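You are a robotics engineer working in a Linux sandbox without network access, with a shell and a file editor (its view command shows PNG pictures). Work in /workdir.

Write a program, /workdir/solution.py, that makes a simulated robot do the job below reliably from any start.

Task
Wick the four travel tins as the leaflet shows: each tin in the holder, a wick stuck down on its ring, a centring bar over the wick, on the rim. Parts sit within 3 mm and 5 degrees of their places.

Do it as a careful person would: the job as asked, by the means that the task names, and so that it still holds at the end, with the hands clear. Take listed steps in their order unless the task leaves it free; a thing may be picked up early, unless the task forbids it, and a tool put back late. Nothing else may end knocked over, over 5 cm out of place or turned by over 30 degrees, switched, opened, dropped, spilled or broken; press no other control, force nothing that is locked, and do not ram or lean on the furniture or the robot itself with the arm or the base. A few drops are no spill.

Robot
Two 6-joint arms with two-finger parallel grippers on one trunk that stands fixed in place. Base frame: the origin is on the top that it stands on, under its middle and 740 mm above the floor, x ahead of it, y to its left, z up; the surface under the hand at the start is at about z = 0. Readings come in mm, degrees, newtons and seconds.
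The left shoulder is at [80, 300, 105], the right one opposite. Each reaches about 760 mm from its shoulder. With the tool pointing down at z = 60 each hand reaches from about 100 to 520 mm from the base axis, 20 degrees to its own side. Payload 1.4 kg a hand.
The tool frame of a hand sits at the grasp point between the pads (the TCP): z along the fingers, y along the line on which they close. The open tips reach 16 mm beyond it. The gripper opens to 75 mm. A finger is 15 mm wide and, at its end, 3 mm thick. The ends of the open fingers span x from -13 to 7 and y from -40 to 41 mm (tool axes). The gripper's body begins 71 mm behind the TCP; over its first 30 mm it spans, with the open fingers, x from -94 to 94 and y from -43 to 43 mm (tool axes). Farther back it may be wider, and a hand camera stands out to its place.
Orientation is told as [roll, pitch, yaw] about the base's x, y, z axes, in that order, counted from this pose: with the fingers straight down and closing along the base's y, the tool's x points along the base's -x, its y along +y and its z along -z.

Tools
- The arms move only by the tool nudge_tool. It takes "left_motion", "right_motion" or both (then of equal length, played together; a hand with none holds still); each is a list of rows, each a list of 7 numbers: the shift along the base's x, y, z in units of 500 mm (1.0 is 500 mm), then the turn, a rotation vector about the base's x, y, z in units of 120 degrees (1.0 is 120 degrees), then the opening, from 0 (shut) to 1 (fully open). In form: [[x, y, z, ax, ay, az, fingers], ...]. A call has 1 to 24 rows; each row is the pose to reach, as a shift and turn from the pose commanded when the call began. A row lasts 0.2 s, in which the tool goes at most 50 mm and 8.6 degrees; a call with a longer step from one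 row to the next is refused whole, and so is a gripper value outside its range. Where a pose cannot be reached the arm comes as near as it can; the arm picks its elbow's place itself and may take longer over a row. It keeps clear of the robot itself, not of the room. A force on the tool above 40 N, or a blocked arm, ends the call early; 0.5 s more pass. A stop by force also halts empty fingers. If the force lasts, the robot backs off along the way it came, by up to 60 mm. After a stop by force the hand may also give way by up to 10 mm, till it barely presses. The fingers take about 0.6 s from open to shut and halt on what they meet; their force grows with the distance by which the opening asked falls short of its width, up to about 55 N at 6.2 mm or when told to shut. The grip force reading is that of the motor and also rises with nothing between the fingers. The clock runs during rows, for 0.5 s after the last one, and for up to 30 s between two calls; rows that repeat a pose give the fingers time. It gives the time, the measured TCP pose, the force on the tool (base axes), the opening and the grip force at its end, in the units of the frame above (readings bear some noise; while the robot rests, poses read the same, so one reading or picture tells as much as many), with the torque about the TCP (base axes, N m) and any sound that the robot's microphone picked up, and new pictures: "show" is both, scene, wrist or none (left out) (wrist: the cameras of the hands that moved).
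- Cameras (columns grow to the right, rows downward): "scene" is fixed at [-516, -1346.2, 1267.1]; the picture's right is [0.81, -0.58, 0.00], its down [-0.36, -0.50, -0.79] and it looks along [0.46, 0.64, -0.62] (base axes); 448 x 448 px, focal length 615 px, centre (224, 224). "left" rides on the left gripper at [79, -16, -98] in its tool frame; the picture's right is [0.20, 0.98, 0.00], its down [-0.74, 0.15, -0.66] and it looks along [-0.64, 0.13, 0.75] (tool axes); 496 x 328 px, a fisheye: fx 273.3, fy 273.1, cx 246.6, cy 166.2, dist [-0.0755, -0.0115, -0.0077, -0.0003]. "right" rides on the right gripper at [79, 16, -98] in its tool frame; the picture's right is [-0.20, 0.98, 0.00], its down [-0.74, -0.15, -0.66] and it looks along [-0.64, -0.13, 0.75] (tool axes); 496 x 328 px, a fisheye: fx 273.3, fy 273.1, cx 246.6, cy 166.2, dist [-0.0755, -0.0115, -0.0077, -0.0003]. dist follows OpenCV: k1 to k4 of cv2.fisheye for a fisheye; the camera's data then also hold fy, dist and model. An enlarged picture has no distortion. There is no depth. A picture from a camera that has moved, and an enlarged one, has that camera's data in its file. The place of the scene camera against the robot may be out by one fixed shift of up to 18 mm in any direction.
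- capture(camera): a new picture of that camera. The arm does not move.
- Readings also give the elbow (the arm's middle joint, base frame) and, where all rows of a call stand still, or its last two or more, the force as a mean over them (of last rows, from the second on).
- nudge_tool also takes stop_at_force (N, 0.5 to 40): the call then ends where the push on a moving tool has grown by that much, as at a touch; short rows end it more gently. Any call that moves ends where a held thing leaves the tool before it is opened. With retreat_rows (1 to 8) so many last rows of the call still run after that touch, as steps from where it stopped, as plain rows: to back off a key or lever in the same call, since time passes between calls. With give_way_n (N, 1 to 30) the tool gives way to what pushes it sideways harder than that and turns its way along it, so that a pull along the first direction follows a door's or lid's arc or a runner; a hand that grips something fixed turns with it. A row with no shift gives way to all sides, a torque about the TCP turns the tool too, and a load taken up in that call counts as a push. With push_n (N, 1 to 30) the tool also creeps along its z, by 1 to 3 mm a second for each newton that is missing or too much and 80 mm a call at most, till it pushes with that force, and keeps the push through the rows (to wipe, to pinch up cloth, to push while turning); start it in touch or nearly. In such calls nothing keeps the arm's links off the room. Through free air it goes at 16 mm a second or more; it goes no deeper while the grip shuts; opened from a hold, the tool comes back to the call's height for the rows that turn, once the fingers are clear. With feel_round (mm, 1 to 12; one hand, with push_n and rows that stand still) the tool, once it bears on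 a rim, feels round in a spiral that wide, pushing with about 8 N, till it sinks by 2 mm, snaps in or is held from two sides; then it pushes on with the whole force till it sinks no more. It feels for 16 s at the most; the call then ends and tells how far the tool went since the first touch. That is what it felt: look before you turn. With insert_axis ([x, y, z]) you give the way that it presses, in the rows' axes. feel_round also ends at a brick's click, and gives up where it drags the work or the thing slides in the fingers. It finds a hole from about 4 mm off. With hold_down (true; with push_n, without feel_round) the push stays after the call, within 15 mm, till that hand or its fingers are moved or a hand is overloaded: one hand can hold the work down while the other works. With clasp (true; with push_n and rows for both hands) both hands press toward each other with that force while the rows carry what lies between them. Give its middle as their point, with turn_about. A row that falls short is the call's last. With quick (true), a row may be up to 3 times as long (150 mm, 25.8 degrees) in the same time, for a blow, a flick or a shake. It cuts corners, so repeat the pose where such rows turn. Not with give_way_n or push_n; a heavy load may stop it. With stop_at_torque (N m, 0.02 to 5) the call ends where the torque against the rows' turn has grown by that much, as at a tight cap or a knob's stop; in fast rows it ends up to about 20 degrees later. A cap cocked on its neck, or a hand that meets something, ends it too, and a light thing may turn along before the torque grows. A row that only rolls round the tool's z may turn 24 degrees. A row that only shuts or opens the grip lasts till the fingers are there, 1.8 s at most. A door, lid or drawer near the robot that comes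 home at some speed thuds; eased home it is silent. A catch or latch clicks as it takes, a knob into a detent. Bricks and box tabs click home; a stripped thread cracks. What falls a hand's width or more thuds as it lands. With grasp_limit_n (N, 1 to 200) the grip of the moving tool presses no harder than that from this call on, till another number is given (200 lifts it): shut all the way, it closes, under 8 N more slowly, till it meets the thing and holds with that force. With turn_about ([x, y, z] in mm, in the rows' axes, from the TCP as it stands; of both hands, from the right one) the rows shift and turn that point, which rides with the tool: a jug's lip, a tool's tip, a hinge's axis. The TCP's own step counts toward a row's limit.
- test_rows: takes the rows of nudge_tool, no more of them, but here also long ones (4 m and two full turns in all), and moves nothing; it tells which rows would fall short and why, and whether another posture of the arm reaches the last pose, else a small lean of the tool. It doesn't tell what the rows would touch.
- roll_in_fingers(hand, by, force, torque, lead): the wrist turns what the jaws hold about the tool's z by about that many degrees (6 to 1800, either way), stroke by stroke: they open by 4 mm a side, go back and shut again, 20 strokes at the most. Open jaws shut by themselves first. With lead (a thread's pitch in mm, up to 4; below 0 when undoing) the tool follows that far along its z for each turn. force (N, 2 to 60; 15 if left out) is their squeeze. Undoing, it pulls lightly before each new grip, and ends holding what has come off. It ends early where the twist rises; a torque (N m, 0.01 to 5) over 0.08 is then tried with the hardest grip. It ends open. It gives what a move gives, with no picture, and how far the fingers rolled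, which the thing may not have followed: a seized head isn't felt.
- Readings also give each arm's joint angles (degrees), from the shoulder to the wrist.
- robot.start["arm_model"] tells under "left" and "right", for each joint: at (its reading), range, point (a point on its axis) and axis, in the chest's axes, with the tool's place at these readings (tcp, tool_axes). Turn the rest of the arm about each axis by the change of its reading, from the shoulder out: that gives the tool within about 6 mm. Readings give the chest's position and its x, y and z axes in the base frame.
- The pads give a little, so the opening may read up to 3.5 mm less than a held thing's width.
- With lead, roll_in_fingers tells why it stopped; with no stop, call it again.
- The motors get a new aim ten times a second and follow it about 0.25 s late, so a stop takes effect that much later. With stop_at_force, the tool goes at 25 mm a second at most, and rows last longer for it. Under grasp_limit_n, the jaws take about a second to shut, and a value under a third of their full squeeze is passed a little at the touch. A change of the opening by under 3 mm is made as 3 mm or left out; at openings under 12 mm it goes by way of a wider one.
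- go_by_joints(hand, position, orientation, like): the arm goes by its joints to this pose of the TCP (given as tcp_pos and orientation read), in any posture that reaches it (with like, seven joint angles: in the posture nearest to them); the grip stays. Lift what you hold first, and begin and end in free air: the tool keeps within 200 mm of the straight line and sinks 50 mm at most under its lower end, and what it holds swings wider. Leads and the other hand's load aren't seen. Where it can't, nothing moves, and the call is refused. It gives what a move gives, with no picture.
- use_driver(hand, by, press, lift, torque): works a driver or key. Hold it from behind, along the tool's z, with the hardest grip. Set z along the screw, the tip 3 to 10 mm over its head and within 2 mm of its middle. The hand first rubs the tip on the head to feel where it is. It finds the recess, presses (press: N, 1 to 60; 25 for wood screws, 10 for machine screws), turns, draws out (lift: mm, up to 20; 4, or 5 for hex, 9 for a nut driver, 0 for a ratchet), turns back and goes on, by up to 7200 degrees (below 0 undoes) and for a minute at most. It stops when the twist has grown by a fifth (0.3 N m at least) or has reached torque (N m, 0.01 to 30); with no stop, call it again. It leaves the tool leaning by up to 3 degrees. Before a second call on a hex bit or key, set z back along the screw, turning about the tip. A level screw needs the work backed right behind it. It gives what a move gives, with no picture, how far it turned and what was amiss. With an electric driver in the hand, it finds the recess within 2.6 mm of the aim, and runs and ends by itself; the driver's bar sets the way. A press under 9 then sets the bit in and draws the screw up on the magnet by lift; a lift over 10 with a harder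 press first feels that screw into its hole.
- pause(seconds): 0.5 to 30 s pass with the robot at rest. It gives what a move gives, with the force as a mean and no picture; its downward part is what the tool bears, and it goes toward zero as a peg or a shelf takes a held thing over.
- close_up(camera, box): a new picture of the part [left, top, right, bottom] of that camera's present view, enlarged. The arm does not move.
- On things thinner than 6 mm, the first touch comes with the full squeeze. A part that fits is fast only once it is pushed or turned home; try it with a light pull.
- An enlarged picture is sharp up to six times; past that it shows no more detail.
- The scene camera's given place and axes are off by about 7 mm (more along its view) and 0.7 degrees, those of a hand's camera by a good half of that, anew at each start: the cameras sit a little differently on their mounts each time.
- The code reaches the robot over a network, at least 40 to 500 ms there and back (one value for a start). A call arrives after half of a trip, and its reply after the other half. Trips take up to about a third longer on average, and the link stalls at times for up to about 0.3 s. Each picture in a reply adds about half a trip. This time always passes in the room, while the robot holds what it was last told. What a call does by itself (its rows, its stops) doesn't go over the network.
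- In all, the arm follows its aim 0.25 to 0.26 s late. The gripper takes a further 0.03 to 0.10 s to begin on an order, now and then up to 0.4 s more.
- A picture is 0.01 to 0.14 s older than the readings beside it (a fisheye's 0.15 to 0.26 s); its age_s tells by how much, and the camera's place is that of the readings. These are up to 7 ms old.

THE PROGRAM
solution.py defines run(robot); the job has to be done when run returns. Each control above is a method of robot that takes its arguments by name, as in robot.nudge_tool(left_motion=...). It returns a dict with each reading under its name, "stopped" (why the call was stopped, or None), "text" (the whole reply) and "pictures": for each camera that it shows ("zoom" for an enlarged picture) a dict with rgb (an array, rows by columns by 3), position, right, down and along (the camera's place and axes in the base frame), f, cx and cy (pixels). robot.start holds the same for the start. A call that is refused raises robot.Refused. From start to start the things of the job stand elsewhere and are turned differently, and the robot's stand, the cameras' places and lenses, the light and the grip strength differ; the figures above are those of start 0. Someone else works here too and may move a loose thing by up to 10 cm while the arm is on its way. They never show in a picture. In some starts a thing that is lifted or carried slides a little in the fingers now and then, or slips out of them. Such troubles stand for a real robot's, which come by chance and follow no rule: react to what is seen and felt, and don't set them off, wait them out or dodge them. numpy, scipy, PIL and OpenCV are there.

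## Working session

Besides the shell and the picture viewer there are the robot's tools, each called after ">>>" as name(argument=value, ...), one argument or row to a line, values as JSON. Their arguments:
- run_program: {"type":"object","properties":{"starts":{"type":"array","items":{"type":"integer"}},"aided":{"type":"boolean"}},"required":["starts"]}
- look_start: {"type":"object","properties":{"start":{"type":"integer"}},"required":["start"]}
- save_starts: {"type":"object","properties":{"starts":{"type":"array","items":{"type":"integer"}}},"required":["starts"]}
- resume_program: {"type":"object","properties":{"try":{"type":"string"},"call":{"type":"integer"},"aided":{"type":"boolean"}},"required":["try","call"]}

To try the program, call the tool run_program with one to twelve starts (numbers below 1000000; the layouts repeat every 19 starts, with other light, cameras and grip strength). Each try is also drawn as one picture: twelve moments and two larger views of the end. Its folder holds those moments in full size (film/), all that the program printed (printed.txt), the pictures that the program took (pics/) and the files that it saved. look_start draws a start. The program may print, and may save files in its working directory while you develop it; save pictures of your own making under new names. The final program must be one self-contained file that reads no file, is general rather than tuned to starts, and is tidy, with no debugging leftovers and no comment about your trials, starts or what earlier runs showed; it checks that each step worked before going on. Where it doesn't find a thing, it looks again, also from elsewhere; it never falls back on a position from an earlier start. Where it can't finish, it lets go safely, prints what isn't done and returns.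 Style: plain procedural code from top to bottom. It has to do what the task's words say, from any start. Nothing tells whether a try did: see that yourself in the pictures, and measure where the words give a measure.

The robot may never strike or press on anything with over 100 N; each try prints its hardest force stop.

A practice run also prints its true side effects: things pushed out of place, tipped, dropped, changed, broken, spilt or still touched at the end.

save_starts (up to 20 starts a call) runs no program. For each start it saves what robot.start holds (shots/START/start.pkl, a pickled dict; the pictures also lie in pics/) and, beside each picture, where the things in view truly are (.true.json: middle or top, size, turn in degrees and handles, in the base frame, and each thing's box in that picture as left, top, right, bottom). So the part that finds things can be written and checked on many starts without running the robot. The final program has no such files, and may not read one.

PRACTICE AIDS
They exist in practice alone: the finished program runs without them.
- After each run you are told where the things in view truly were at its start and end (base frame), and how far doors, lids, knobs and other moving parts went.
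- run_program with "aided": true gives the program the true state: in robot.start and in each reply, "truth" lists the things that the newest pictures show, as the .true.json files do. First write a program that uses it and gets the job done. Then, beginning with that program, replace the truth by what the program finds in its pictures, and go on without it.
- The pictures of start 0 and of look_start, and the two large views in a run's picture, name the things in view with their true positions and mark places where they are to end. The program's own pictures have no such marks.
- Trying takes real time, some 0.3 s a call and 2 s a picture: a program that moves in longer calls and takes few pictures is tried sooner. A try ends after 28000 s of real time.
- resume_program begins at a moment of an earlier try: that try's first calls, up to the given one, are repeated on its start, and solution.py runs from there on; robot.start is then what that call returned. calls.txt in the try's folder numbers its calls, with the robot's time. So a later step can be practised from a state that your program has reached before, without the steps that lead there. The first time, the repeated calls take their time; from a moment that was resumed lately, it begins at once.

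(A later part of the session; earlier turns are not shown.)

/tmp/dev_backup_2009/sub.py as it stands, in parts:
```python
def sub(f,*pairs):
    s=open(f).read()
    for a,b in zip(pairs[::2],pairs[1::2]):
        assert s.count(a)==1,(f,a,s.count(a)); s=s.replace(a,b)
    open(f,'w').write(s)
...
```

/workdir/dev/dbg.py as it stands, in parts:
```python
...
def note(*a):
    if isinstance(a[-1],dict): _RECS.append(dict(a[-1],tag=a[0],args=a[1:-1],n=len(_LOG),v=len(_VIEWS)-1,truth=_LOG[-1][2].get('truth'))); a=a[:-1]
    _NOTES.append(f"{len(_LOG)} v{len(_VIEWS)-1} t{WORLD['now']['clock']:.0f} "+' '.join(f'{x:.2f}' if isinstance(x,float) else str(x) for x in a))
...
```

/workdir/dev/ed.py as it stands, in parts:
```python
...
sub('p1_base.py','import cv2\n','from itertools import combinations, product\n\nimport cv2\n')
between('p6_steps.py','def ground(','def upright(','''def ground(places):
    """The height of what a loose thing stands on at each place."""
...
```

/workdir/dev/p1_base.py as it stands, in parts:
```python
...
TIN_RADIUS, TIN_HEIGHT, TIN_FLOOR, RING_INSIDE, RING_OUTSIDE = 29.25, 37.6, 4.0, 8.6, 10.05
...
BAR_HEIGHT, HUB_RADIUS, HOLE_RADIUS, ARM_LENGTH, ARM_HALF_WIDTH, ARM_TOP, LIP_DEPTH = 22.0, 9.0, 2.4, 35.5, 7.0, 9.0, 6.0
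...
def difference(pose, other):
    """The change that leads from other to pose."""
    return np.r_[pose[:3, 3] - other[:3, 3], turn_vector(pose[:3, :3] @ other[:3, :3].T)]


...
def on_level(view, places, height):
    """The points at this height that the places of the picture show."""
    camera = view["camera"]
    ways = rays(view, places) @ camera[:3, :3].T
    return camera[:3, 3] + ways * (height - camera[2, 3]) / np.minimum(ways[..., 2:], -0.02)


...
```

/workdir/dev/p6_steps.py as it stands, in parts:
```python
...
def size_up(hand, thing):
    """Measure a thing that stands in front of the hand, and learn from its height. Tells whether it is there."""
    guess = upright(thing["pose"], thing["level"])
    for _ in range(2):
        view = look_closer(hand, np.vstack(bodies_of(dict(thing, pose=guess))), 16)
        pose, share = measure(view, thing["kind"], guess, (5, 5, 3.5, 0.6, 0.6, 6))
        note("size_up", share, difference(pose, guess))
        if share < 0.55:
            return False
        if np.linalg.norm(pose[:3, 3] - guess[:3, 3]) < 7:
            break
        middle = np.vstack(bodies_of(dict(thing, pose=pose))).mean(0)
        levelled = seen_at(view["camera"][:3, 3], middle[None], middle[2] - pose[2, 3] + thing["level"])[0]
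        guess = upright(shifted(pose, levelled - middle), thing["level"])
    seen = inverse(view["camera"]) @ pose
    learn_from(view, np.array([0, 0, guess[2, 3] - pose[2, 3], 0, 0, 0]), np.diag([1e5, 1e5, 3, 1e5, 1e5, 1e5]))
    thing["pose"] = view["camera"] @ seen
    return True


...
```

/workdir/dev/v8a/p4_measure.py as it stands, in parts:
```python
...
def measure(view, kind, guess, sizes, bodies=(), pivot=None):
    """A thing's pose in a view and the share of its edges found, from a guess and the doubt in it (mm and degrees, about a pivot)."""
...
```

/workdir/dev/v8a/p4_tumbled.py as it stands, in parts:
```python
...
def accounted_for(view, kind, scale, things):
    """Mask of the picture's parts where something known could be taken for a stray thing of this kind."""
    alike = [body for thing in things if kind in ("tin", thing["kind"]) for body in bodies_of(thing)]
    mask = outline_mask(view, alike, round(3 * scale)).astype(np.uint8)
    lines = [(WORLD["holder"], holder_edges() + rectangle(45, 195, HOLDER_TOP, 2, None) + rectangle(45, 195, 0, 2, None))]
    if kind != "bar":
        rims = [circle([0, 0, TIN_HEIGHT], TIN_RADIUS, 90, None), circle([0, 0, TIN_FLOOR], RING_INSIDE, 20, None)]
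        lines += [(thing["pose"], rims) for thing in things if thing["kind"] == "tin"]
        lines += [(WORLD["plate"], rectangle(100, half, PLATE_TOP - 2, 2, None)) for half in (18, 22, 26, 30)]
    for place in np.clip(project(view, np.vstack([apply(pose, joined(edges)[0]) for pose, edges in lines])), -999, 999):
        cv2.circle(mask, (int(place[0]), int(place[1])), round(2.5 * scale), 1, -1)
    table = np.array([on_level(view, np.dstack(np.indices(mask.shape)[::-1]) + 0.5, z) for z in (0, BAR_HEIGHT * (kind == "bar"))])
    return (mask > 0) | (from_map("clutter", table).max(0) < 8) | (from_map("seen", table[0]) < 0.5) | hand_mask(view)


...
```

```bash
cd /workdir/dev; export OMP_NUM_THREADS=1 OPENBLAS_NUM_THREADS=1; mkdir -p v8b; cp p[0-9]_*.py v8b/; python3 - <<'E'
from sub import *
sub('p6_steps.py','''        pose, share = measure(view, thing["kind"], guess, (5, 5, 3.5, 0.6, 0.6, 6))
        note("size_up", share, difference(pose, guess))
        if share < 0.55:
            return False
''','''        for doubt in (5, 12):
            pose, share = measure(view, thing["kind"], guess, (doubt, doubt, 0.7 * doubt, 0.6, 0.6, 6))
            note("size_up", share, difference(pose, guess))
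            if share > 0.55:
                break
        else:
            return False
''')
sub('p4_tumbled.py','''    table = np.array([on_level(view, np.dstack(np.indices(mask.shape)[::-1]) + 0.5, z) for z in (0, BAR_HEIGHT * (kind == "bar"))])
''','''    heights = 0, {"tin": TIN_HEIGHT, "wick": 0, "bar": BAR_HEIGHT}[kind]
    table = np.array([on_level(view, np.dstack(np.indices(mask.shape)[::-1]) + 0.5, z) for z in heights])
''')
E
cat p5_plan.py; sh build_audit.sh
```

```text
# ---------------------------------------------------------------- planning

TURNS, TILTS = np.arange(0, 360, 15), np.array([-20, -10, 0, 6, 11, 17, 23, 29, 35, 40, 45])
LEANS = np.array([frame(rotation=turn([side, 0, 0])) @ tool_pose([0, 0, 0], 0, tilt)
                  for side in (-55, -40, -25, -12, 0, 12, 25, 40, 55) for tilt in range(-60, 61, 5)])
NO_WAY, DETOUR = 1000.0, 60.0


def hand_balls(hand, opening):
    """Balls (x, y, z, radius) in the tool's frame that the hand fills."""
    finger = [(2, 2, 13, 3), (-1, 3, 3, 6), (-5, 6, -10, 10), (-11, 10, -28, 17), (-18, 14, -48, 23), (-25, 15, -62, 27)]
    balls = [(x, side * (opening / 2 + y), z, radius) for x, y, z, radius in finger for side in (-1, 1)]
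    balls += [(x, side * 18, -92, 31) for x in (-20, -65) for side in (-1, 1)]
    return np.array(balls + [(-44, 0, -135, 40), (-44, 0, -175, 45), (35, 0, -105, 25), (*ARMS[hand]["mount"][:2, 3], -105, 30)])


def leaning_balls(hand, opening):
    """The hand's balls with the room that it needs over the table when it leans far."""
    back = [(-88, side * 26, -58, 16) for side in (-1, 1)]
    return np.vstack([hand_balls(hand, opening), back]) * [1, 1, 1, 1.25]


def blocks_of(things):
    """What stands on the table, as rows of x, y, yaw, half length, half width, rounding and top."""
    placed = [(WORLD["holder"], (45, 195, 0, HOLDER_TOP)), (WORLD["plate"], (100, 30, 0, PLATE_TOP))]
    placed += [(thing["pose"], block) for thing in things if not thing["fallen"] for block in KINDS[thing["kind"]]["blocks"]]
    blocks = [(*pose[:2, 3], bearing(pose[:, 0]), *block[:3], pose[2, 3] + block[3]) for pose, block in placed]
    for body in (body for thing in things if thing["fallen"] for body in bodies_of(thing)):
        middle, (length, width), yaw = cv2.minAreaRect(body[:, :2].astype(np.float32))
        blocks.append((*middle, yaw, length / 2, width / 2, 0, body[:, 2].max()))
    return blocks


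def distances(points, blocks):
    """From each point to each block."""
    x, y, yaw, length, width, rounding, top = np.array(blocks).T
    east, north = points[..., :1] - x, points[..., 1:2] - y
    along = abs(east * np.cos(np.radians(yaw)) + north * np.sin(np.radians(yaw))) - length
    across = abs(north * np.cos(np.radians(yaw)) - east * np.sin(np.radians(yaw))) - width
    beside = np.hypot(np.maximum(along, 0), np.maximum(across, 0)) - rounding
    above = points[..., 2:] - top
    return np.hypot(np.maximum(beside, 0), np.maximum(above, 0)) + np.minimum(np.maximum(beside, above), 0)


def map_clutter(views):
    """Note how far each place lies from what is neither bare table nor a part of the job."""
    grid, shares = top_view(views, 0, cell=5)
    known = distances(grid, blocks_of(WORLD["things"])).min(-1) < 14
    other = (shares[..., SEEN] - shares[..., GREEN] > 0.6) & ~known
    other = cv2.morphologyEx(other.astype(np.uint8), cv2.MORPH_OPEN, np.ones((11, 11), np.uint8)) > 0
    WORLD["clutter"] = 5 * (distance_transform_edt(~other) - distance_transform_edt(other))
    WORLD["seen"] = shares[..., SEEN]


def from_map(name, points):
    cells = (points[..., :2] - TABLE_MIDDLE + TABLE_HALF) / 5
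    return map_coordinates(WORLD[name], np.moveaxis(cells, -1, 0), order=1, mode="nearest")


def crowding(hand, poses, balls, things):
    """For each tool pose a cost for coming near to anything, and the least clearance."""
    points = balls[:, :3] @ poses[:, :3, :3].transpose(0, 2, 1) + poses[:, None, :3, 3]
    other = HANDS[hand == "left"]
    robot = [(*base_of(hand)[:2], 0, 0, 0, 53, 135), (*base_of(other)[:2], 0, 0, 0, 65, 450),
             (*(base_of(hand) + base_of(other))[:2] / 2 - [60, 0], 0, 0, 0, 50, 600)]
    clear = (distances(points, blocks_of(things) + robot) - balls[:, 3:]).min(1)
    beside = from_map("clutter", points) - balls[:, 3]
    clear = np.c_[clear, (beside + points[..., 2] / 2.7).min(1) - 3]
    cost = np.square(np.maximum(0, 20 - clear)).sum(1) / 8 + np.maximum(0, 25 - beside.min(1)) / 6
    return cost, clear.min(1)


def bottom(poses, balls):
    """For each tool pose, the height of the lowest point of these balls."""
    return (poses[:, 2, :3] @ balls[:, :3].T + poses[:, 2, 3:] - balls[:, 3]).min(1)


def pose_costs(hand, tools, shifts, opening, things):
    """A cost for each tool pose, by its joint limits and its clearance there and at some shifts from there."""
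    poses = np.array([tools] * len(shifts))
    for row, shift in zip(poses, shifts):
        row[:, :3, 3] += shift
    angles, margin = posture(hand, poses.reshape(-1, 4, 4))
    cost, clear = crowding(hand, poses.reshape(-1, 4, 4), hand_balls(hand, opening), things)
    cost += np.square(np.maximum(0, 9 - margin)) / 2 + np.square(angles[:, 5] / 40) + NO_WAY * ((margin < 2) | (clear < 0))
    return cost.reshape(len(shifts), -1).max(0)


def grip_pose(kind, pose, turned, tilt):
    """The tool's pose on an upright thing. Unless in line with a bar, the fingers stay above its arms; on a wick, above its hub."""
    tips = KINDS[kind]["tips"] + 13 * len(bar_over(kind, pose)) if turned % KINDS[kind]["period"] == 0 else ARM_TOP + 2
    pads = tips + 8 * np.cos(np.radians(tilt)) + 6 * abs(np.sin(np.radians(tilt)))
    return tool_pose(pose[:3, 3] + [0, 0, pads], bearing(pose[:, 0]) + turned, tilt) @ frame([0, 0, -8])


def backed_off(tool, by=52):
    return tool @ frame([0, 0, -by])


def staleness(hand, kind, tools):
    """For each tool pose, a cost for the times that this hand has gone for such a thing in about that way."""
    return sum(15 * (np.linalg.norm((tools - tool)[:, :3, 3], axis=1) < 25) * (tools[:, :3, 1] @ tool[:3, 1] > 0.7)
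               for tool in ARMS[hand]["tried"][kind])


def grip_costs(hand, kind, pose, things, gap=0):
    """Costs of all turns and tilts of the tool on a thing at this pose, which is carried to or from a gap above it."""
    if np.linalg.norm(pose[:3, 3] - base_of(hand)) > 680:
        return np.full((len(TURNS), len(TILTS)), NO_WAY)
    tools = np.array([grip_pose(kind, pose, turned, tilt) for turned in TURNS for tilt in TILTS])
    shifts = [0, -52 * tools[:, :3, 2], [0, 0, max(gap, 12)]]
    costs = pose_costs(hand, tools, shifts, KINDS[kind]["opening"], things) + staleness(hand, kind, tools)
    # Leaning far lengthens the reach, but there is room for that only over bare table.
    balls = leaning_balls(hand, KINDS[kind]["opening"])
    cramped = (pose[2, 3] > 4) | (bottom(tools, balls) < 5) | (crowding(hand, tools, balls, things)[1] < 3)
    costs += NO_WAY * (cramped & (tools[:, 2, 2] > -0.8))
    for neighbour in (thing for thing in things if thing["kind"] == kind == "wick"):
        apart = neighbour["pose"][:3, 3] - pose[:3, 3]
        costs += 25 * ((abs(tools[:, :3, 1] @ apart) < 20) & (np.linalg.norm(apart) < 70))
    for bar in bar_over(kind, pose):
        costs += 15 * np.square(tools[:, :3, 0] @ bar["pose"][:3, 0])
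    return costs.reshape(len(TURNS), len(TILTS))


def best_grip(kind, taking, putting):
    """The cost, turn and tilt of the best grip for both taking a thing and putting it down, in any of its like turns."""
    like = range(0, len(TURNS), KINDS[kind]["period"] // 15)
    costs = taking + np.min([np.roll(putting, step, 0) for step in like], 0) + np.square((TILTS - KINDS[kind]["tilt"]) / 5)
    costs += 8 * (TURNS % KINDS[kind]["period"] > 0)[:, None]
    turned, tilt = np.unravel_index(costs.argmin(), costs.shape)
    return costs[turned, tilt], TURNS[turned], TILTS[tilt]


def others(thing=None, index=None):
    """All things but this one and those in this pocket."""
    return [each for each in WORLD["things"] if each is not thing and (index is None or each["pocket"] != index)]


def seat(kind, index, holder=None):
    """The pose that a thing is to have in a pocket."""
    return (WORLD["holder"] if holder is None else holder) @ frame([0, (index - 1.5) * POCKET_PITCH, KINDS[kind]["seat"]])


def plan_transfer(kind, things, pockets):
    """Choose the next thing and its pocket. Gives the hand, the thing, the turn and tilt of the grip, and the pose and pocket to go to."""
    taking = [{hand: grip_costs(hand, kind, thing["pose"], others(thing)) for hand in HANDS} for thing in things]
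    putting = [{hand: grip_costs(hand, kind, seat(kind, index), others(index=index), KINDS[kind]["gaps"][0]) for hand in HANDS}
               for index in pockets]
    plans = [[min((*best_grip(kind, source[hand], target[hand]), hand) for hand in HANDS) for target in putting] for source in taking]
    costs = np.array([[plan[0] for plan in row] for row in plans]) + [[10 * thing["failures"]] for thing in things]
    pairs = sorted(zip(*linear_sum_assignment(np.minimum(costs, 2 * DETOUR))), key=lambda pair: costs[pair])
    for row, column in pairs:
        cost, turned, tilt, hand = plans[row][column]
        if cost > DETOUR and kind != "wick":
            detour = plan_detour(things[row], taking[row], putting[column])
            if detour[0] + DETOUR / 2 < min(cost, NO_WAY):
                return detour[1:]
        if cost < NO_WAY:
            return hand, things[row], turned, tilt, seat(kind, pockets[column]), pockets[column]
    return None


def plan_mending(thing):
    """The plan for taking hold of a thing that sits wrongly in its pocket, or None."""
    kind, index = thing["kind"], thing["pocket"]
    cost, turned, tilt, hand = min((*best_grip(kind, *(grip_costs(hand, kind, pose, others(index=index))
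                                                       for pose in (thing["pose"], seat(kind, index)))), hand) for hand in HANDS)
    return (hand, thing, turned, tilt, seat(kind, index), index) if cost < NO_WAY else None


def free_places(thing, hands):
    """Poses on bare table for setting a thing down, those handiest to these hands first."""
    places = np.array([(x, y, 0.0) for x in range(100, 480, 20) for y in range(-600, 600, 20)])
    room = np.minimum(distances(places, blocks_of(others(thing))).min(1), from_map("clutter", places) - 20)
    cost = sum(np.square((np.linalg.norm(places - base_of(hand), axis=1) - 310) / 60) for hand in hands)
    cost += np.square(np.maximum(0, 85 - room) / 10)
    cost += NO_WAY * ((room < 50) | (from_map("seen", places) < 0.9))
    poses = []
    while not poses or (cost.min() < NO_WAY and len(poses) < 3):
        place = places[cost.argmin()]
        poses.append(frame(place, turn([0, 0, bearing(place - base_of(hands[-1]))])))
        cost[np.linalg.norm(places - place, axis=1) < 70] = np.inf
    return poses


def plan_detour(thing, taking, putting):
    """The best plan for setting a thing down on the way, to be taken anew; its cost comes first."""
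    kind, plans = thing["kind"], [(NO_WAY,)]
    for giver in (hand for hand in HANDS if taking[hand].min() < NO_WAY):
        taker = min(HANDS, key=lambda hand: best_grip(kind, 0, putting[hand])[0])
        for pose in free_places(thing, (giver, taker)):
            cost, turned, tilt = best_grip(kind, taking[giver], grip_costs(giver, kind, pose, others(thing), 40))
            cost += best_grip(kind, grip_costs(taker, kind, pose, others(thing)), putting[taker])[0]
            plans.append((cost, giver, thing, turned, tilt, pose, None))
    return min(plans, key=lambda plan: plan[0])


def best_putting(hand, pose, index, gap):
    """Of the like turns of a pose, the one in which the hand can best put down what it holds."""
    thing = ARMS[hand]["held"]
    poses = np.array([pose @ frame(rotation=turn([0, 0, angle])) for angle in range(0, 360, KINDS[thing["kind"]]["period"])])
    tools = poses @ inverse(thing["grip"])
    costs = pose_costs(hand, tools, [0, -52 * tools[:, :3, 2], [0, 0, gap]], KINDS[thing["kind"]]["opening"], others(thing, index))
    if costs.min() > 1.5 * NO_WAY:
        raise Setback(f"the {thing['kind']} cannot be put down as it is held")
    return poses[costs.argmin()]


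def release_costs(hand, kind, holds):
    """For each hold on a thing and each lean of the tool, a cost for setting a thing down so, and the tool's height for it."""
    ups = LEANS[:, 2, :3]
    body = np.vstack(KINDS[kind]["bodies"]) @ holds[:, :3, :3].transpose(0, 2, 1) + holds[:, None, :3, 3]
    touching = -(body @ ups.T).min(1)
    heights = np.maximum(touching, -bottom(LEANS, leaning_balls(hand, KINDS[kind]["opening"])))
    lean = np.degrees(np.arccos(np.clip(holds[:, :3, 2] @ ups.T, -1, 1)))
    if kind == "bar":
        lean += np.maximum(0, abs(holds[:, :3, 0] @ ups.T) - 0.2) * lean
    return 20 * lean / SHAPES[kind]["topples"] + np.square((heights - touching) / 4) + 25 * (1 + ups[:, 2]), heights


def plan_righting(thing):
    """The hand, its opening and the tool's pose for taking a fallen thing so that it can be stood up, or None."""
    kind, plans = thing["kind"], []
    tools = thing["pose"] @ np.array([pads @ tool_pose([0, 0, 0], turned, sign * tilt) @ frame([0, 0, -depth])
                                      for pads, depth, turns, least, most in SHAPES[kind]["holds"]
                                      for turned in turns for tilt in range(least, most + 1, 10) for sign in (-1, 1)])
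    tools = tools[(tools[:, 2, 2] < -0.6) & (abs(tools[:, 2, 1]) < 0.8)]
    for hand, opening in product(HANDS if len(tools) else (), SHAPES[kind]["openings"]):
        balls = leaning_balls(hand, opening)
        tips = balls[:2, :3] @ tools[:, :3, :3].transpose(0, 2, 1) + tools[:, None, :3, 3]
        rise = np.maximum(0, (ground(tips) + 3.5 - tips[..., 2]).max(1))
        raised = np.array([shifted(tool, [0, 0, min(by, 5)]) for tool, by in zip(tools, rise)])
        costs = pose_costs(hand, raised, [0, -52 * tools[:, :3, 2]], opening, others(thing)) / 2 + staleness(hand, kind, raised)
        costs += NO_WAY * (bottom(raised, balls) < -0.5) + np.minimum(rise, 5) + 40 * np.square(tools[:, 2, 1]) + 25 * (1 + tools[:, 2, 2])
        costs += release_costs(hand, kind, np.linalg.inv(raised) @ thing["pose"])[0].min(1) + 3 * (KINDS[kind]["opening"] - opening)
        plans.append((costs.min(), hand, opening, raised[costs.argmin()]))
    plans = [plan for plan in plans if plan[0] < NO_WAY / 2]
    return min(plans, key=lambda plan: plan[0])[1:] if plans else None


def best_release(hand):
    """The tool's pose for setting the held thing down on bare table: upright, or else nearly, its top not away from the arm."""
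    thing = ARMS[hand]["held"]
    kind, plans = thing["kind"], []
    (costs,), (heights,) = release_costs(hand, kind, thing["grip"][None])
    places = free_places(thing, [hand])
    for lean in np.argsort(costs)[:12]:
        offset = apply(LEANS[lean] @ thing["grip"], middle_of(kind))
        tools = np.array([place @ frame(rotation=turn([0, 0, heading])) @ shifted(LEANS[lean], [*-offset[:2], heights[lean]])
                          for place in places for heading in TURNS])
        total = costs[lean] + pose_costs(hand, tools, [0, -52 * tools[:, :3, 2], [0, 0, 50]], KINDS[kind]["opening"], others(thing))
        total += 40 * np.maximum(0, ((tools @ thing["grip"])[:, :3, 2] * unit(tools[:, :3, 3] - base_of(hand)))[:, :2].sum(1))
        plans.append((total.min(), tools[total.argmin()]))
    return min(plans, key=lambda plan: plan[0])[1]


def outlooks_round(place):
    """The hand whose camera can best see a place from all sides, and up to four poses for that."""
    rounds = []
    headings, tilts = np.array(list(product(TURNS, (-5, 5, 15, 25, 40)))).T
    tools = np.array([tool_pose([*place[:2], 15], heading, tilt) @ frame([40, 0, -160]) for heading, tilt in zip(headings, tilts)])
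    for hand in HANDS:
        costs = pose_costs(hand, tools, [0], 75, others()) + np.square((tilts - 8) / 7)
        chosen, total = [], 0
        while len(chosen) < 4 and costs.min() < NO_WAY:
            chosen.append(costs.argmin())
            total += costs.min()
            costs = costs + np.maximum(0, 75 - abs(wrap(headings - headings[chosen[-1]])))
        outlooks = sorted(tools[chosen], key=lambda tool: posture(hand, tool)[0][0, 5])
        total += NO_WAY * (4 - len(chosen)) + 20 * ARMS[hand]["parked"] + np.linalg.norm(place - base_of(hand)) / 3
        rounds.append((total, hand, outlooks))
    return min(rounds, key=lambda each: each[0])[1:]


def swing(hand, angles):
    """Go to these joint readings, turning all joints evenly."""
    start = read_angles(hand)
    poses = forward(hand, np.linspace(start, angles, 9))[0]
    steps = np.array([difference(*pair) for pair in zip(poses[1:], poses)])
    count = 8 * max(np.linalg.norm(steps[:, :3], axis=1).max() / 36, np.linalg.norm(steps[:, 3:], axis=1).max() / 7)
    follow(hand, forward(hand, np.linspace(start, angles, int(count) + 2)[1:])[0])


def drawn_in(hand, pose, height, pull):
    """Joint readings for a pose that is raised to a height and pulled towards the middle of the arm's reach."""
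    out = (pose[:3, 3] - base_of(hand)) * [1, 1, 0]
    shift = unit(out) * np.clip(270 - np.linalg.norm(out), -pull, pull) + [0, 0, max(0, height - pose[2, 3])]
    limits = ARMS[hand]["range"]
    return np.clip(posture(hand, shifted(pose, shift))[0][0], limits[:, 0] + 2.5, limits[:, 1] - 2.5)


def travel(hand, goal):
    """Go to a pose by the best of several routes over what stands on the table."""
    arm = ARMS[hand]
    arm["parked"] = False
    balls = hand_balls(hand, WORLD["now"][hand + "_opening"])
    if arm["held"]:
        load = apply(arm["held"]["grip"], np.vstack(KINDS[arm["held"]["kind"]]["bodies"]))
        balls = np.vstack([balls, np.c_[load, np.ones(len(load))]])
    start, end = read_angles(hand), drawn_in(hand, goal, 0, 0)
    note("travel", float(np.linalg.norm((true_poses(hand, end[None], arm["errors"])[0] - goal)[:3, 3])))
    if np.linalg.norm((true_poses(hand, end[None], arm["errors"])[0] - goal)[:3, 3]) > 40:
        raise Setback(f"the {hand} hand does not reach its goal")
    routes = [[start, end]]
    for height in (0, 105, 150, 205):
        first, last = ([drawn_in(hand, pose, height, pull) for pull in (0, 50, 150)] for pose in (true_pose(hand), goal))
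        routes += [[start, a, *corner, b, end] for a in first for b in last
                   for corner in ([], [np.r_[a[0], b[1:]]], [np.r_[b[0], a[1:]]])]

    def route_cost(route):
        counts = [int(abs(b - a).max() / 2.5) + 2 for a, b in zip(route, route[1:])]
        angles = np.vstack([np.linspace(a, b, count) for a, b, count in zip(route, route[1:], counts)])
        poses = true_poses(hand, angles, arm["errors"])
        cost, clear = crowding(hand, poses, balls, others(arm["held"]))
        cost += np.square(np.maximum(0, 48 - bottom(poses, balls))) / 8 + np.maximum(0, 38 - angles[:, 2]) + 200 * (clear < 4)
        steps = np.linalg.norm(np.diff(poses[:, :3, 3], axis=0), axis=1) + np.linalg.norm(np.diff(poses[:, :3, 0], axis=0), axis=1) * 80
        return steps @ (2 + cost[1:]) + 60 * len(route)

    for angles in min(routes, key=route_cost)[1:]:
        if abs(angles - read_angles(hand)).max() > 1:
            swing(hand, angles)
        if abs(angles - read_angles(hand)).max() > 15:
            raise Setback(f"the {hand} arm was held up on its way")
```

>>> run_program(
  starts=[187,188,189,190,191,192,193,194,195,196],
  aided=true,
)

```text
start 187: the program ran to its end; ended at 773 s after 587 calls; force stops 0; side effects: none; picture: runs/054_start187/film.png
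truly, at the start (base frame, mm): travel tin middle [203.0, -185.0, 19.0], turned -21.0 degrees; tabbed wick middle [423.0, -24.0, 51.0], turned 90.0 degrees; centring bar middle [431.0, -298.0, 11.0], turned -98.0 degrees; travel tin middle [349.0, 119.0, 19.0], turned 144.0 degrees; tabbed wick middle [423.0, -72.0, 51.0], turned 90.0 degrees; centring bar middle [377.0, -505.0, 11.0], turned -102.0 degrees; travel tin middle [240.0, 214.0, 19.0], turned -101.0 degrees; tabbed wick middle [424.0, -120.0, 51.0], turned 90.0 degrees; centring bar middle [277.0, -669.0, 11.0], turned 87.0 degrees; travel tin middle [326.0, 264.0, 19.0], turned 83.0 degrees; tabbed wick middle [424.0, -168.0, 51.0], turned 90.0 degrees; centring bar middle [500.0, -537.0, 11.0], turned 91.0 degrees; wick plate middle [419.0, -96.0, 3.0], turned -90.0 degrees; wick spool middle [630.0, 325.0, 40.0], turned 90.0 degrees; leaflet middle [601.0, -60.0, 133.0], turned -90.0 degrees; lid carton middle [630.0, -655.0, 40.0], turned -97.0 degrees
truly, at the end (base frame, mm): travel tin middle [172.0, -594.0, 19.0], turned -134.0 degrees; tabbed wick middle [200.0, -20.0, 50.0], turned 159.0 degrees; centring bar middle [364.0, -454.0, 42.0], turned 148.0 degrees; travel tin middle [274.0, -543.0, 19.0], turned 83.0 degrees; tabbed wick middle [183.0, -588.0, 48.0], turned -24.0 degrees; centring bar middle [276.0, -537.0, 43.0], turned -48.0 degrees; travel tin middle [193.0, -16.0, 19.0], turned -75.0 degrees; tabbed wick middle [364.0, -454.0, 49.0], turned 11.0 degrees; centring bar middle [201.0, -19.0, 42.0], turned -117.0 degrees; travel tin middle [362.0, -463.0, 19.0], turned -4.0 degrees; tabbed wick middle [277.0, -537.0, 49.0], turned -20.0 degrees; centring bar middle [183.0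, -588.0, 43.0], turned 114.0 degrees
277 Trying again: the bar is not where it was.
500 All four tins are wicked.
OFF [[0.1, 0.3, 0.6], [0.2, 0.4, 0.5], [0.2, 0.1, 0.3], [0.2, 0.5, 0.3]] presses 5
TRUE [[[321, -310, 25], [320, -309, 55], [320, -309, 48, 0]], [[319, -219, 25], [319, -219, 55], [319, -218, 48, 0]], [[319, -130, 25], [319, -130, 55], [319, -130, 48, -1]], [[320, -40, 25], [322, -40, 55], [321, -40, 48, 0]]]
AUDIT stuck | 29/33/29 | stuck | stuck
clock 772.5 calls 587 views 147 cpu 85

start 188: the program ran to its end; ended at 785 s after 599 calls; force stops 0; side effects: none; picture: runs/054_start188/film.png
truly, at the start (base frame, mm): travel tin middle [293.0, 99.0, 19.0], turned -134.0 degrees; tabbed wick middle [438.0, -40.0, 51.0], turned 94.0 degrees; centring bar middle [377.0, -505.0, 11.0], turned 102.0 degrees; travel tin middle [211.0, 222.0, 19.0], turned 94.0 degrees; tabbed wick middle [441.0, -88.0, 51.0], turned 94.0 degrees; centring bar middle [442.0, -580.0, 11.0], turned 80.0 degrees; travel tin middle [185.0, -76.0, 19.0], turned 68.0 degrees; tabbed wick middle [445.0, -136.0, 51.0], turned 94.0 degrees; centring bar middle [612.0, -412.0, 11.0], turned 135.0 degrees; travel tin middle [409.0, 134.0, 19.0], turned 12.0 degrees; tabbed wick middle [449.0, -184.0, 51.0], turned 94.0 degrees; centring bar middle [383.0, -378.0, 11.0], turned 48.0 degrees; wick plate middle [438.0, -113.0, 3.0], turned -86.0 degrees; wick spool middle [630.0, 325.0, 40.0], turned 90.0 degrees; leaflet middle [602.0, -147.0, 133.0], turned -91.0 degrees; lid carton middle [630.0, -655.0, 40.0], turned -97.0 degrees
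truly, at the end (base frame, mm): travel tin middle [151.0, 0.0, 19.0], turned -150.0 degrees; tabbed wick middle [317.0, -470.0, 49.0], turned 3.0 degrees; centring bar middle [132.0, -593.0, 42.0], turned 98.0 degrees; travel tin middle [189.0, -502.0, 19.0], turned -23.0 degrees; tabbed wick middle [132.0, -593.0, 49.0], turned -35.0 degrees; centring bar middle [317.0, -470.0, 42.0], turned 153.0 degrees; travel tin middle [312.0, -477.0, 19.0], turned -13.0 degrees; tabbed wick middle [155.0, -5.0, 49.0], turned 120.0 degrees; centring bar middle [189.0, -502.0, 42.0], turned 123.0 degrees; travel tin middle [122.0, -597.0, 19.0], turned -97.0 degrees; tabbed wick middle [189.0, -502.0, 49.0], turned 7.0 degrees; centring bar middle [155.0, -4.0, 42.0], turned 76.0 degrees
366 Trying again: the bar is not seen in the fingers as it was taken.
516 All four tins are wicked.
OFF [[0.4, 0.4, 0.5], [0.2, 0.5, 0.3], [0.1, 0.2, 0.3], [0.2, 0.5, 0.3]] presses 4
TRUE [[[320, -309, 25], [319, -309, 55], [319, -309, 48, -1]], [[321, -220, 25], [322, -221, 55], [321, -220, 48, 1]], [[320, -129, 25], [320, -129, 55], [319, -129, 48, 0]], [[320, -39, 25], [320, -39, 55], [320, -40, 48, 0]]]
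AUDIT stuck | stuck | stuck | stuck
clock 785.4 calls 599 views 149 cpu 86

start 189: the program ran to its end; ended at 760 s after 539 calls; force stops 0; side effects: none; picture: runs/054_start189/film.png
truly, at the start (base frame, mm): travel tin middle [309.0, 90.0, 19.0], turned -68.0 degrees; tabbed wick middle [465.0, -205.0, 51.0], turned 80.0 degrees; centring bar middle [515.0, -545.0, 11.0], turned 66.0 degrees; travel tin middle [205.0, -92.0, 19.0], turned -24.0 degrees; tabbed wick middle [456.0, -253.0, 51.0], turned 80.0 degrees; centring bar middle [403.0, -567.0, 11.0], turned 139.0 degrees; travel tin middle [130.0, 64.0, 19.0], turned 84.0 degrees; tabbed wick middle [448.0, -300.0, 51.0], turned 80.0 degrees; centring bar middle [204.0, -187.0, 11.0], turned -124.0 degrees; travel tin middle [439.0, 89.0, 19.0], turned 119.0 degrees; tabbed wick middle [439.0, -347.0, 51.0], turned 80.0 degrees; wick plate middle [447.0, -275.0, 3.0], turned -100.0 degrees; leaflet middle [615.0, -177.0, 133.0], turned -89.0 degrees; wick spool middle [630.0, 325.0, 40.0], turned 90.0 degrees; lid carton middle [630.0, -655.0, 40.0], turned -97.0 degrees
truly, at the end (base frame, mm): travel tin middle [227.0, -579.0, 19.0], turned -143.0 degrees; tabbed wick middle [237.0, -572.0, 49.0], turned -20.0 degrees; centring bar middle [104.0, -601.0, 42.0], turned 97.0 degrees; travel tin middle [306.0, -496.0, 19.0], turned -112.0 degrees; tabbed wick middle [104.0, -602.0, 49.0], turned -8.0 degrees; centring bar middle [313.0, -487.0, 42.0], turned 134.0 degrees; travel tin middle [146.0, 0.0, 19.0], turned 36.0 degrees; tabbed wick middle [153.0, -4.0, 50.0], turned -123.0 degrees; centring bar middle [237.0, -572.0, 43.0], turned 119.0 degrees;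 travel tin middle [104.0, -602.0, 19.0], turned 2.0 degrees; tabbed wick middle [313.0, -487.0, 49.0], turned 125.0 degrees; centring bar middle [153.0, -5.0, 42.0], turned 75.0 degrees; wick plate middle [447.0, -275.0, 3.0], turned -100.0 degrees
461 All four tins are wicked.
OFF [[0.1, 0.3, 0.3], [0.1, 0.4, 0.3], [0.2, 0.3, 0.2], [0.2, 0.3, 0.3]] presses 5
TRUE [[[320, -310, 25], [319, -310, 55], [319, -310, 48, 0]], [[320, -220, 25], [320, -220, 55], [320, -221, 48, 0]], [[320, -130, 25], [320, -129, 55], [320, -130, 48, 0]], [[321, -40, 25], [321, -39, 55], [321, -40, 48, 0]]]
AUDIT stuck | stuck | stuck | stuck
clock 760.3 calls 539 views 137 cpu 72

start 190: the program ran to its end; ended at 1027 s after 611 calls; force stops 0; side effects: none; picture: runs/054_start190/film.png
truly, at the start (base frame, mm): travel tin middle [214.0, 223.0, 19.0], turned -63.0 degrees; tabbed wick middle [441.0, -93.0, 51.0], turned 92.0 degrees; centring bar middle [459.0, -623.0, 11.0], turned 170.0 degrees; travel tin middle [413.0, 194.0, 19.0], turned -127.0 degrees; tabbed wick middle [442.0, -141.0, 51.0], turned 92.0 degrees; centring bar middle [238.0, -425.0, 11.0], turned 106.0 degrees; travel tin middle [340.0, 74.0, 19.0], turned -80.0 degrees; tabbed wick middle [444.0, -189.0, 51.0], turned 92.0 degrees; centring bar middle [336.0, -545.0, 11.0], turned 11.0 degrees; travel tin middle [149.0, -71.0, 19.0], turned 65.0 degrees; tabbed wick middle [445.0, -237.0, 51.0], turned 92.0 degrees; centring bar middle [397.0, -415.0, 11.0], turned -85.0 degrees; wick plate middle [438.0, -166.0, 3.0], turned -88.0 degrees; leaflet middle [585.0, -175.0, 133.0], turned -90.0 degrees; wick spool middle [630.0, 325.0, 40.0], turned 90.0 degrees; lid carton middle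 [630.0, -655.0, 40.0], turned -97.0 degrees
truly, at the end (base frame, mm): travel tin middle [201.0, -110.0, 19.0], turned 23.0 degrees; tabbed wick middle [211.0, -118.0, 49.0], turned 130.0 degrees; centring bar middle [176.0, -16.0, 42.0], turned -117.0 degrees; travel tin middle [219.0, -564.0, 19.0], turned 132.0 degrees; tabbed wick middle [229.0, -556.0, 48.0], turned -18.0 degrees; centring bar middle [321.0, -452.0, 42.0], turned 149.0 degrees; travel tin middle [318.0, -462.0, 19.0], turned -126.0 degrees; tabbed wick middle [321.0, -452.0, 49.0], turned 12.0 degrees; centring bar middle [229.0, -556.0, 43.0], turned -59.0 degrees; travel tin middle [170.0, -13.0, 19.0], turned 55.0 degrees; tabbed wick middle [175.0, -17.0, 50.0], turned 155.0 degrees; centring bar middle [211.0, -118.0, 42.0], turned 50.0 degrees; mould tube middle [340.0, 810.0, 45.0], turned 90.0 degrees; mould tube middle [340.0, 880.0, 45.0], turned 90.0 degrees; mould tube middle [408.0, 845.0, 45.0], turned 90.0 degrees
524 All four tins are wicked.
OFF [[0.2, 0.2, 0.5], [0.2, 0.4, 0.3], [0.2, 0.3, 0.5], [0.3, 0.4, 0.3]] presses 6
TRUE [[[320, -310, 25], [320, -309, 55], [319, -310, 48, -2]], [[320, -219, 25], [319, -219, 55], [320, -220, 48, 1]], [[321, -130, 25], [321, -130, 55], [322, -130, 48, 1]], [[320, -40, 25], [320, -40, 55], [319, -40, 48, 0]]]
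AUDIT stuck | stuck | stuck | stuck
clock 1027.2 calls 611 views 151 cpu 75

start 191: the program ran to its end; ended at 956 s after 564 calls; force stops 0; side effects: none; picture: runs/054_start191/film.png
truly, at the start (base frame, mm): travel tin middle [203.0, -156.0, 19.0], turned -9.0 degrees; tabbed wick middle [472.0, 15.0, 51.0], turned 82.0 degrees; centring bar middle [419.0, -464.0, 11.0], turned -137.0 degrees; travel tin middle [443.0, 111.0, 19.0], turned -106.0 degrees; tabbed wick middle [465.0, -32.0, 51.0], turned 82.0 degrees; centring bar middle [446.0, -230.0, 11.0], turned -168.0 degrees; travel tin middle [218.0, 61.0, 19.0], turned -129.0 degrees; tabbed wick middle [457.0, -80.0, 51.0], turned 82.0 degrees; centring bar middle [217.0, -370.0, 11.0], turned -27.0 degrees; travel tin middle [402.0, 245.0, 19.0], turned -31.0 degrees; tabbed wick middle [450.0, -127.0, 51.0], turned 82.0 degrees; centring bar middle [360.0, -341.0, 11.0], turned -31.0 degrees; wick plate middle [456.0, -55.0, 3.0], turned -98.0 degrees; wick spool middle [630.0, 425.0, 40.0], turned 90.0 degrees; leaflet middle [619.0, -75.0, 133.0], turned -90.0 degrees; lid carton middle [630.0, -555.0, 40.0], turned -97.0 degrees
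truly, at the end (base frame, mm): travel tin middle [215.0, -563.0, 19.0], turned -38.0 degrees; tabbed wick middle [362.0, 361.0, 49.0], turned 64.0 degrees; centring bar middle [307.0, -461.0, 42.0], turned 149.0 degrees; travel tin middle [362.0, 362.0, 19.0], turned -96.0 degrees; tabbed wick middle [205.0, -52.0, 50.0], turned 142.0 degrees; centring bar middle [361.0, 361.0, 42.0], turned -167.0 degrees; travel tin middle [308.0, -461.0, 19.0], turned -157.0 degrees; tabbed wick middle [308.0, -462.0, 49.0], turned 32.0 degrees; centring bar middle [226.0, -554.0, 42.0], turned -58.0 degrees; travel tin middle [197.0, -48.0, 19.0], turned -2.0 degrees; tabbed wick middle [226.0, -554.0, 49.0], turned -15.0 degrees; centring bar middle [205.0, -52.0, 42.0], turned 59.0 degrees
314 Trying again: the bar is not where it was.
325 Leaving out a view: the right arm was held up on its way.
479 All four tins are wicked.
OFF [[0.2, 0.2, 0.2], [0.2, 0.3, 0.2], [0.2, 0.5, 0.3], [0.2, 0.3, 0.2]] presses 4
TRUE [[[320, -210, 25], [321, -209, 55], [320, -210, 48, 0]], [[320, -120, 25], [321, -121, 55], [320, -120, 48, 0]], [[320, -29, 25], [321, -29, 55], [320, -30, 48, 0]], [[321, 60, 25], [321, 59, 55], [320, 59, 48, 0]]]
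AUDIT stuck | stuck | stuck | stuck
clock 956.1 calls 564 views 142 cpu 83

start 192: the program ran to its end; ended at 1158 s after 857 calls; force stops 0; side effects: none; picture: runs/054_start192/film.png
truly, at the start (base frame, mm): travel tin middle [142.0, -25.0, 19.0], turned 116.0 degrees; tabbed wick middle [461.0, -101.0, 51.0], turned 95.0 degrees; centring bar middle [439.0, -406.0, 11.0], turned 82.0 degrees; travel tin middle [443.0, 40.0, 19.0], turned -58.0 degrees; tabbed wick middle [466.0, -149.0, 51.0], turned 95.0 degrees; centring bar middle [458.0, -318.0, 11.0], turned -16.0 degrees; travel tin middle [362.0, 157.0, 19.0], turned -124.0 degrees; tabbed wick middle [470.0, -197.0, 51.0], turned 95.0 degrees; centring bar middle [415.0, -572.0, 11.0], turned -53.0 degrees; travel tin middle [534.0, 152.0, 19.0], turned 80.0 degrees; tabbed wick middle [474.0, -245.0, 51.0], turned 95.0 degrees; centring bar middle [156.0, -571.0, 11.0], turned 93.0 degrees; wick plate middle [463.0, -174.0, 3.0], turned -85.0 degrees; wick spool middle [630.0, 325.0, 40.0], turned 90.0 degrees; leaflet middle [619.0, -175.0, 133.0], turned -90.0 degrees; lid carton middle [630.0, -655.0, 40.0], turned -97.0 degrees
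truly, at the end (base frame, mm): travel tin middle [185.0, -585.0, 19.0], turned -13.0 degrees; tabbed wick middle [350.0, -444.0, 49.0], turned 35.0 degrees; centring bar middle [349.0, -444.0, 42.0], turned 150.0 degrees; travel tin middle [184.0, -16.0, 19.0], turned 8.0 degrees; tabbed wick middle [194.0, -579.0, 49.0], turned -35.0 degrees; centring bar middle [193.0, -579.0, 42.0], turned -68.0 degrees; travel tin middle [268.0, -531.0, 19.0], turned 177.0 degrees; tabbed wick middle [277.0, -524.0, 49.0], turned -4.0 degrees; centring bar middle [277.0, -524.0, 42.0], turned -47.0 degrees; travel tin middle [346.0, -452.0, 19.0], turned 5.0 degrees; tabbed wick middle [188.0, -21.0, 49.0], turned -156.0 degrees; centring bar middle [187.0, -22.0, 43.0], turned -112.0 degrees
69 Trying again: the tin is not where it was.
781 All four tins are wicked.
OFF [[0.1, 0.4, 0.3], [0.4, 0.4, 0.1], [0.2, 0.4, 0.4], [0.2, 0.8, 0.8]] presses 13
TRUE [[[320, -310, 25], [319, -310, 55], [320, -310, 48, 0]], [[320, -220, 25], [321, -220, 55], [320, -221, 48, 0]], [[320, -130, 25], [320, -132, 55], [320, -131, 48, 1]], [[320, -40, 25], [322, -43, 55], [321, -43, 48, 0]]]
AUDIT stuck | stuck | stuck | 28/37/28
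clock 1157.8 calls 857 views 218 cpu 112

start 193: the program ran to its end; ended at 685 s after 534 calls; force stops 0; side effects: none; picture: runs/054_start193/film.png
truly, at the start (base frame, mm): travel tin middle [349.0, 197.0, 19.0], turned -94.0 degrees; tabbed wick middle [471.0, -111.0, 51.0], turned 73.0 degrees; centring bar middle [454.0, -626.0, 11.0], turned -78.0 degrees; travel tin middle [126.0, -88.0, 19.0], turned -22.0 degrees; tabbed wick middle [457.0, -157.0, 51.0], turned 73.0 degrees; centring bar middle [465.0, -442.0, 11.0], turned 84.0 degrees; travel tin middle [327.0, 79.0, 19.0], turned -89.0 degrees; tabbed wick middle [443.0, -203.0, 51.0], turned 73.0 degrees; centring bar middle [225.0, -546.0, 11.0], turned -54.0 degrees; travel tin middle [243.0, 105.0, 19.0], turned 100.0 degrees; tabbed wick middle [428.0, -249.0, 51.0], turned 73.0 degrees; centring bar middle [310.0, -598.0, 11.0], turned 4.0 degrees; wick plate middle [445.0, -179.0, 3.0], turned -107.0 degrees; wick spool middle [630.0, 325.0, 40.0], turned 90.0 degrees; leaflet middle [619.0, -175.0, 133.0], turned -90.0 degrees; lid carton middle [630.0, -655.0, 40.0], turned -97.0 degrees
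truly, at the end (base frame, mm): travel tin middle [194.0, -59.0, 19.0], turned -80.0 degrees; tabbed wick middle [343.0, -467.0, 49.0], turned -8.0 degrees; centring bar middle [227.0, -570.0, 42.0], turned -60.0 degrees; travel tin middle [218.0, -576.0, 19.0], turned -146.0 degrees; tabbed wick middle [195.0, -59.0, 49.0], turned 130.0 degrees; centring bar middle [196.0, -58.0, 42.0], turned -121.0 degrees; travel tin middle [336.0, -476.0, 19.0], turned -111.0 degrees; tabbed wick middle [110.0, -577.0, 49.0], turned -41.0 degrees; centring bar middle [343.0, -467.0, 42.0], turned -37.0 degrees; travel tin middle [97.0, -579.0, 19.0], turned -13.0 degrees; tabbed wick middle [227.0, -570.0, 49.0], turned -38.0 degrees; centring bar middle [110.0, -577.0, 43.0], turned -83.0 degrees; mould tube middle [340.0, 810.0, 45.0], turned 90.0 degrees; mould tube middle [408.0, 845.0, 45.0], turned 90.0 degrees; mould tube middle [340.0, 880.0, 45.0], turned 90.0 degrees; wick plate middle [444.0, -178.0, 3.0], turned -107.0 degrees
447 All four tins are wicked.
OFF [[0.3, 0.3, 0.3], [0.2, 0.4, 0.3], [0.2, 0.5, 0.3], [0.2, 0.6, 0.2]] presses 4
TRUE [[[320, -310, 25], [320, -309, 55], [320, -310, 48, 0]], [[320, -221, 25], [320, -221, 55], [320, -221, 48, 0]], [[320, -130, 25], [320, -130, 55], [320, -131, 48, 0]], [[319, -40, 25], [320, -40, 55], [319, -40, 48, 0]]]
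AUDIT stuck | stuck | stuck | stuck
clock 684.5 calls 534 views 130 cpu 69

start 194: the program ran to its end; ended at 816 s after 590 calls; force stops 0; side effects: none; picture: runs/054_start194/film.png
truly, at the start (base frame, mm): travel tin middle [325.0, 254.0, 19.0], turned 13.0 degrees; tabbed wick middle [446.0, -116.0, 51.0], turned 93.0 degrees; centring bar middle [349.0, -421.0, 11.0], turned 179.0 degrees; travel tin middle [471.0, 48.0, 19.0], turned -101.0 degrees; tabbed wick middle [449.0, -164.0, 51.0], turned 93.0 degrees; centring bar middle [538.0, -472.0, 11.0], turned 14.0 degrees; travel tin middle [337.0, 78.0, 19.0], turned -131.0 degrees; tabbed wick middle [451.0, -212.0, 51.0], turned 93.0 degrees; centring bar middle [475.0, -449.0, 11.0], turned 93.0 degrees; travel tin middle [213.0, -37.0, 19.0], turned -79.0 degrees; tabbed wick middle [454.0, -260.0, 51.0], turned 93.0 degrees; centring bar middle [352.0, -519.0, 11.0], turned 15.0 degrees; wick plate middle [445.0, -188.0, 3.0], turned -87.0 degrees; leaflet middle [619.0, -175.0, 133.0], turned -90.0 degrees; wick spool middle [630.0, 325.0, 40.0], turned 90.0 degrees; lid carton middle [630.0, -655.0, 40.0], turned -97.0 degrees
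truly, at the end (base frame, mm): travel tin middle [185.0, -17.0, 19.0], turned 23.0 degrees; tabbed wick middle [217.0, -581.0, 49.0], turned -27.0 degrees; centring bar middle [93.0, -595.0, 42.0], turned 104.0 degrees; travel tin middle [327.0, -478.0, 19.0], turned -179.0 degrees; tabbed wick middle [329.0, -472.0, 50.0], turned 22.0 degrees; centring bar middle [216.0, -581.0, 42.0], turned -65.0 degrees; travel tin middle [94.0, -594.0, 19.0], turned 131.0 degrees; tabbed wick middle [94.0, -594.0, 49.0], turned -21.0 degrees; centring bar middle [330.0, -471.0, 42.0], turned 145.0 degrees; travel tin middle [218.0, -580.0, 19.0], turned 163.0 degrees; tabbed wick middle [195.0, -23.0, 49.0], turned -170.0 degrees; centring bar middle [194.0, -23.0, 42.0], turned 54.0 degrees
509 All four tins are wicked.
OFF [[0.2, 0.2, 0.3], [0.2, 0.3, 0.3], [0.3, 0.4, 0.3], [0.3, 0.5, 0.3]] presses 5
TRUE [[[321, -309, 25], [321, -310, 55], [320, -310, 48, 0]], [[320, -219, 25], [320, -219, 55], [320, -219, 48, 0]], [[320, -130, 25], [320, -129, 55], [320, -130, 48, 0]], [[319, -40, 25], [321, -39, 55], [320, -39, 48, 1]]]
AUDIT stuck | stuck | stuck | stuck
clock 816.1 calls 590 views 141 cpu 74

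start 195: the program ran to its end; ended at 849 s after 599 calls; force stops 0; side effects: none; picture: runs/054_start195/film.png
truly, at the start (base frame, mm): travel tin middle [507.0, 197.0, 19.0], turned -133.0 degrees; tabbed wick middle [454.0, -31.0, 51.0], turned 99.0 degrees; centring bar middle [356.0, -536.0, 11.0], turned -172.0 degrees; travel tin middle [427.0, 106.0, 19.0], turned -81.0 degrees; tabbed wick middle [462.0, -79.0, 51.0], turned 99.0 degrees; centring bar middle [421.0, -677.0, 11.0], turned -102.0 degrees; travel tin middle [314.0, 166.0, 19.0], turned -156.0 degrees; tabbed wick middle [470.0, -126.0, 51.0], turned 99.0 degrees; centring bar middle [281.0, -639.0, 11.0], turned 112.0 degrees; travel tin middle [212.0, -8.0, 19.0], turned -19.0 degrees; tabbed wick middle [478.0, -173.0, 51.0], turned 99.0 degrees; centring bar middle [440.0, -403.0, 11.0], turned 126.0 degrees; wick plate middle [461.0, -103.0, 3.0], turned -81.0 degrees; wick spool middle [630.0, 325.0, 40.0], turned 90.0 degrees; leaflet middle [619.0, -175.0, 133.0], turned -90.0 degrees; lid carton middle [630.0, -655.0, 40.0], turned -97.0 degrees
truly, at the end (base frame, mm): travel tin middle [217.0, -551.0, 19.0], turned 124.0 degrees; tabbed wick middle [199.0, -120.0, 49.0], turned 136.0 degrees; centring bar middle [226.0, -545.0, 42.0], turned 125.0 degrees; travel tin middle [197.0, -115.0, 19.0], turned -64.0 degrees; tabbed wick middle [296.0, -459.0, 49.0], turned 26.0 degrees; travel tin middle [292.0, -467.0, 19.0], turned 154.0 degrees; tabbed wick middle [226.0, -545.0, 49.0], turned 0.0 degrees; centring bar middle [296.0, -459.0, 42.0], turned 147.0 degrees; travel tin middle [158.0, -19.0, 19.0], turned -13.0 degrees; centring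 bar middle [170.0, -27.0, 42.0], turned -109.0 degrees; mould tube middle [408.0, 845.0, 45.0], turned 90.0 degrees
513 All four tins are wicked.
OFF [[0.2, 0.3, 0.3], [0.2, 0.4, 0.3], [0.2, 0.4, 0.3], [0.2, 0.4, 0.2]] presses 5
TRUE [[[320, -310, 25], [320, -312, 55], [319, -311, 48, 0]], [[321, -220, 25], [320, -221, 55], [320, -221, 48, 0]], [[321, -131, 25], [321, -131, 55], [322, -131, 48, 0]], [[321, -41, 25], [320, -41, 55], [320, -40, 48, 0]]]
AUDIT stuck | stuck | stuck | 27/31/27
clock 849.0 calls 599 views 144 cpu 72

start 196: the program ran to its end; ended at 808 s after 535 calls; force stops 0; side effects: none; picture: runs/054_start196/film.png
truly, at the start (base frame, mm): travel tin middle [336.0, 178.0, 19.0], turned -39.0 degrees; tabbed wick middle [470.0, -112.0, 51.0], turned 83.0 degrees; centring bar middle [352.0, -635.0, 11.0], turned 111.0 degrees; travel tin middle [557.0, 160.0, 19.0], turned 62.0 degrees; tabbed wick middle [464.0, -160.0, 51.0], turned 83.0 degrees; centring bar middle [251.0, -643.0, 11.0], turned -173.0 degrees; travel tin middle [452.0, 1.0, 19.0], turned -73.0 degrees; tabbed wick middle [459.0, -208.0, 51.0], turned 83.0 degrees; centring bar middle [337.0, -465.0, 11.0], turned 140.0 degrees; travel tin middle [204.0, -19.0, 19.0], turned 85.0 degrees; tabbed wick middle [453.0, -255.0, 51.0], turned 83.0 degrees; centring bar middle [508.0, -525.0, 11.0], turned 12.0 degrees; wick plate middle [457.0, -183.0, 3.0], turned -97.0 degrees; leaflet middle [619.0, -175.0, 133.0], turned -90.0 degrees; wick spool middle [630.0, 325.0, 40.0], turned 90.0 degrees; lid carton middle [630.0, -655.0, 40.0], turned -97.0 degrees
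truly, at the end (base frame, mm): travel tin middle [118.0, -603.0, 19.0], turned -137.0 degrees; tabbed wick middle [181.0, -60.0, 49.0], turned 116.0 degrees; centring bar middle [341.0, -441.0, 42.0], turned 145.0 degrees; travel tin middle [181.0, -60.0, 19.0], turned 83.0 degrees; tabbed wick middle [119.0, -604.0, 49.0], turned -3.0 degrees; centring bar middle [118.0, -603.0, 42.0], turned 99.0 degrees; travel tin middle [240.0, -557.0, 19.0], turned 153.0 degrees; tabbed wick middle [341.0, -441.0, 49.0], turned 20.0 degrees; centring bar middle [181.0, -61.0, 42.0], turned -115.0 degrees; travel tin middle [336.0, -451.0, 19.0], turned 8.0 degrees; tabbed wick middle [245.0, -550.0, 49.0], turned -17.0 degrees; centring bar middle [245.0, -550.0, 42.0], turned -57.0 degrees
346 Trying again: the bar slipped out of the fingers.
459 All four tins are wicked.
OFF [[0.2, 0.1, 0.3], [0.1, 0.3, 0.3], [0.1, 0.5, 0.3], [0.2, 0.4, 0.4]] presses 4
TRUE [[[320, -310, 25], [320, -311, 55], [319, -310, 48, 0]], [[321, -220, 25], [322, -220, 55], [321, -220, 48, 0]], [[320, -130, 25], [320, -130, 55], [320, -130, 48, 0]], [[319, -40, 25], [321, -40, 55], [320, -41, 48, 0]]]
AUDIT stuck | stuck | stuck | stuck
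clock 808.0 calls 535 views 139 cpu 79
```

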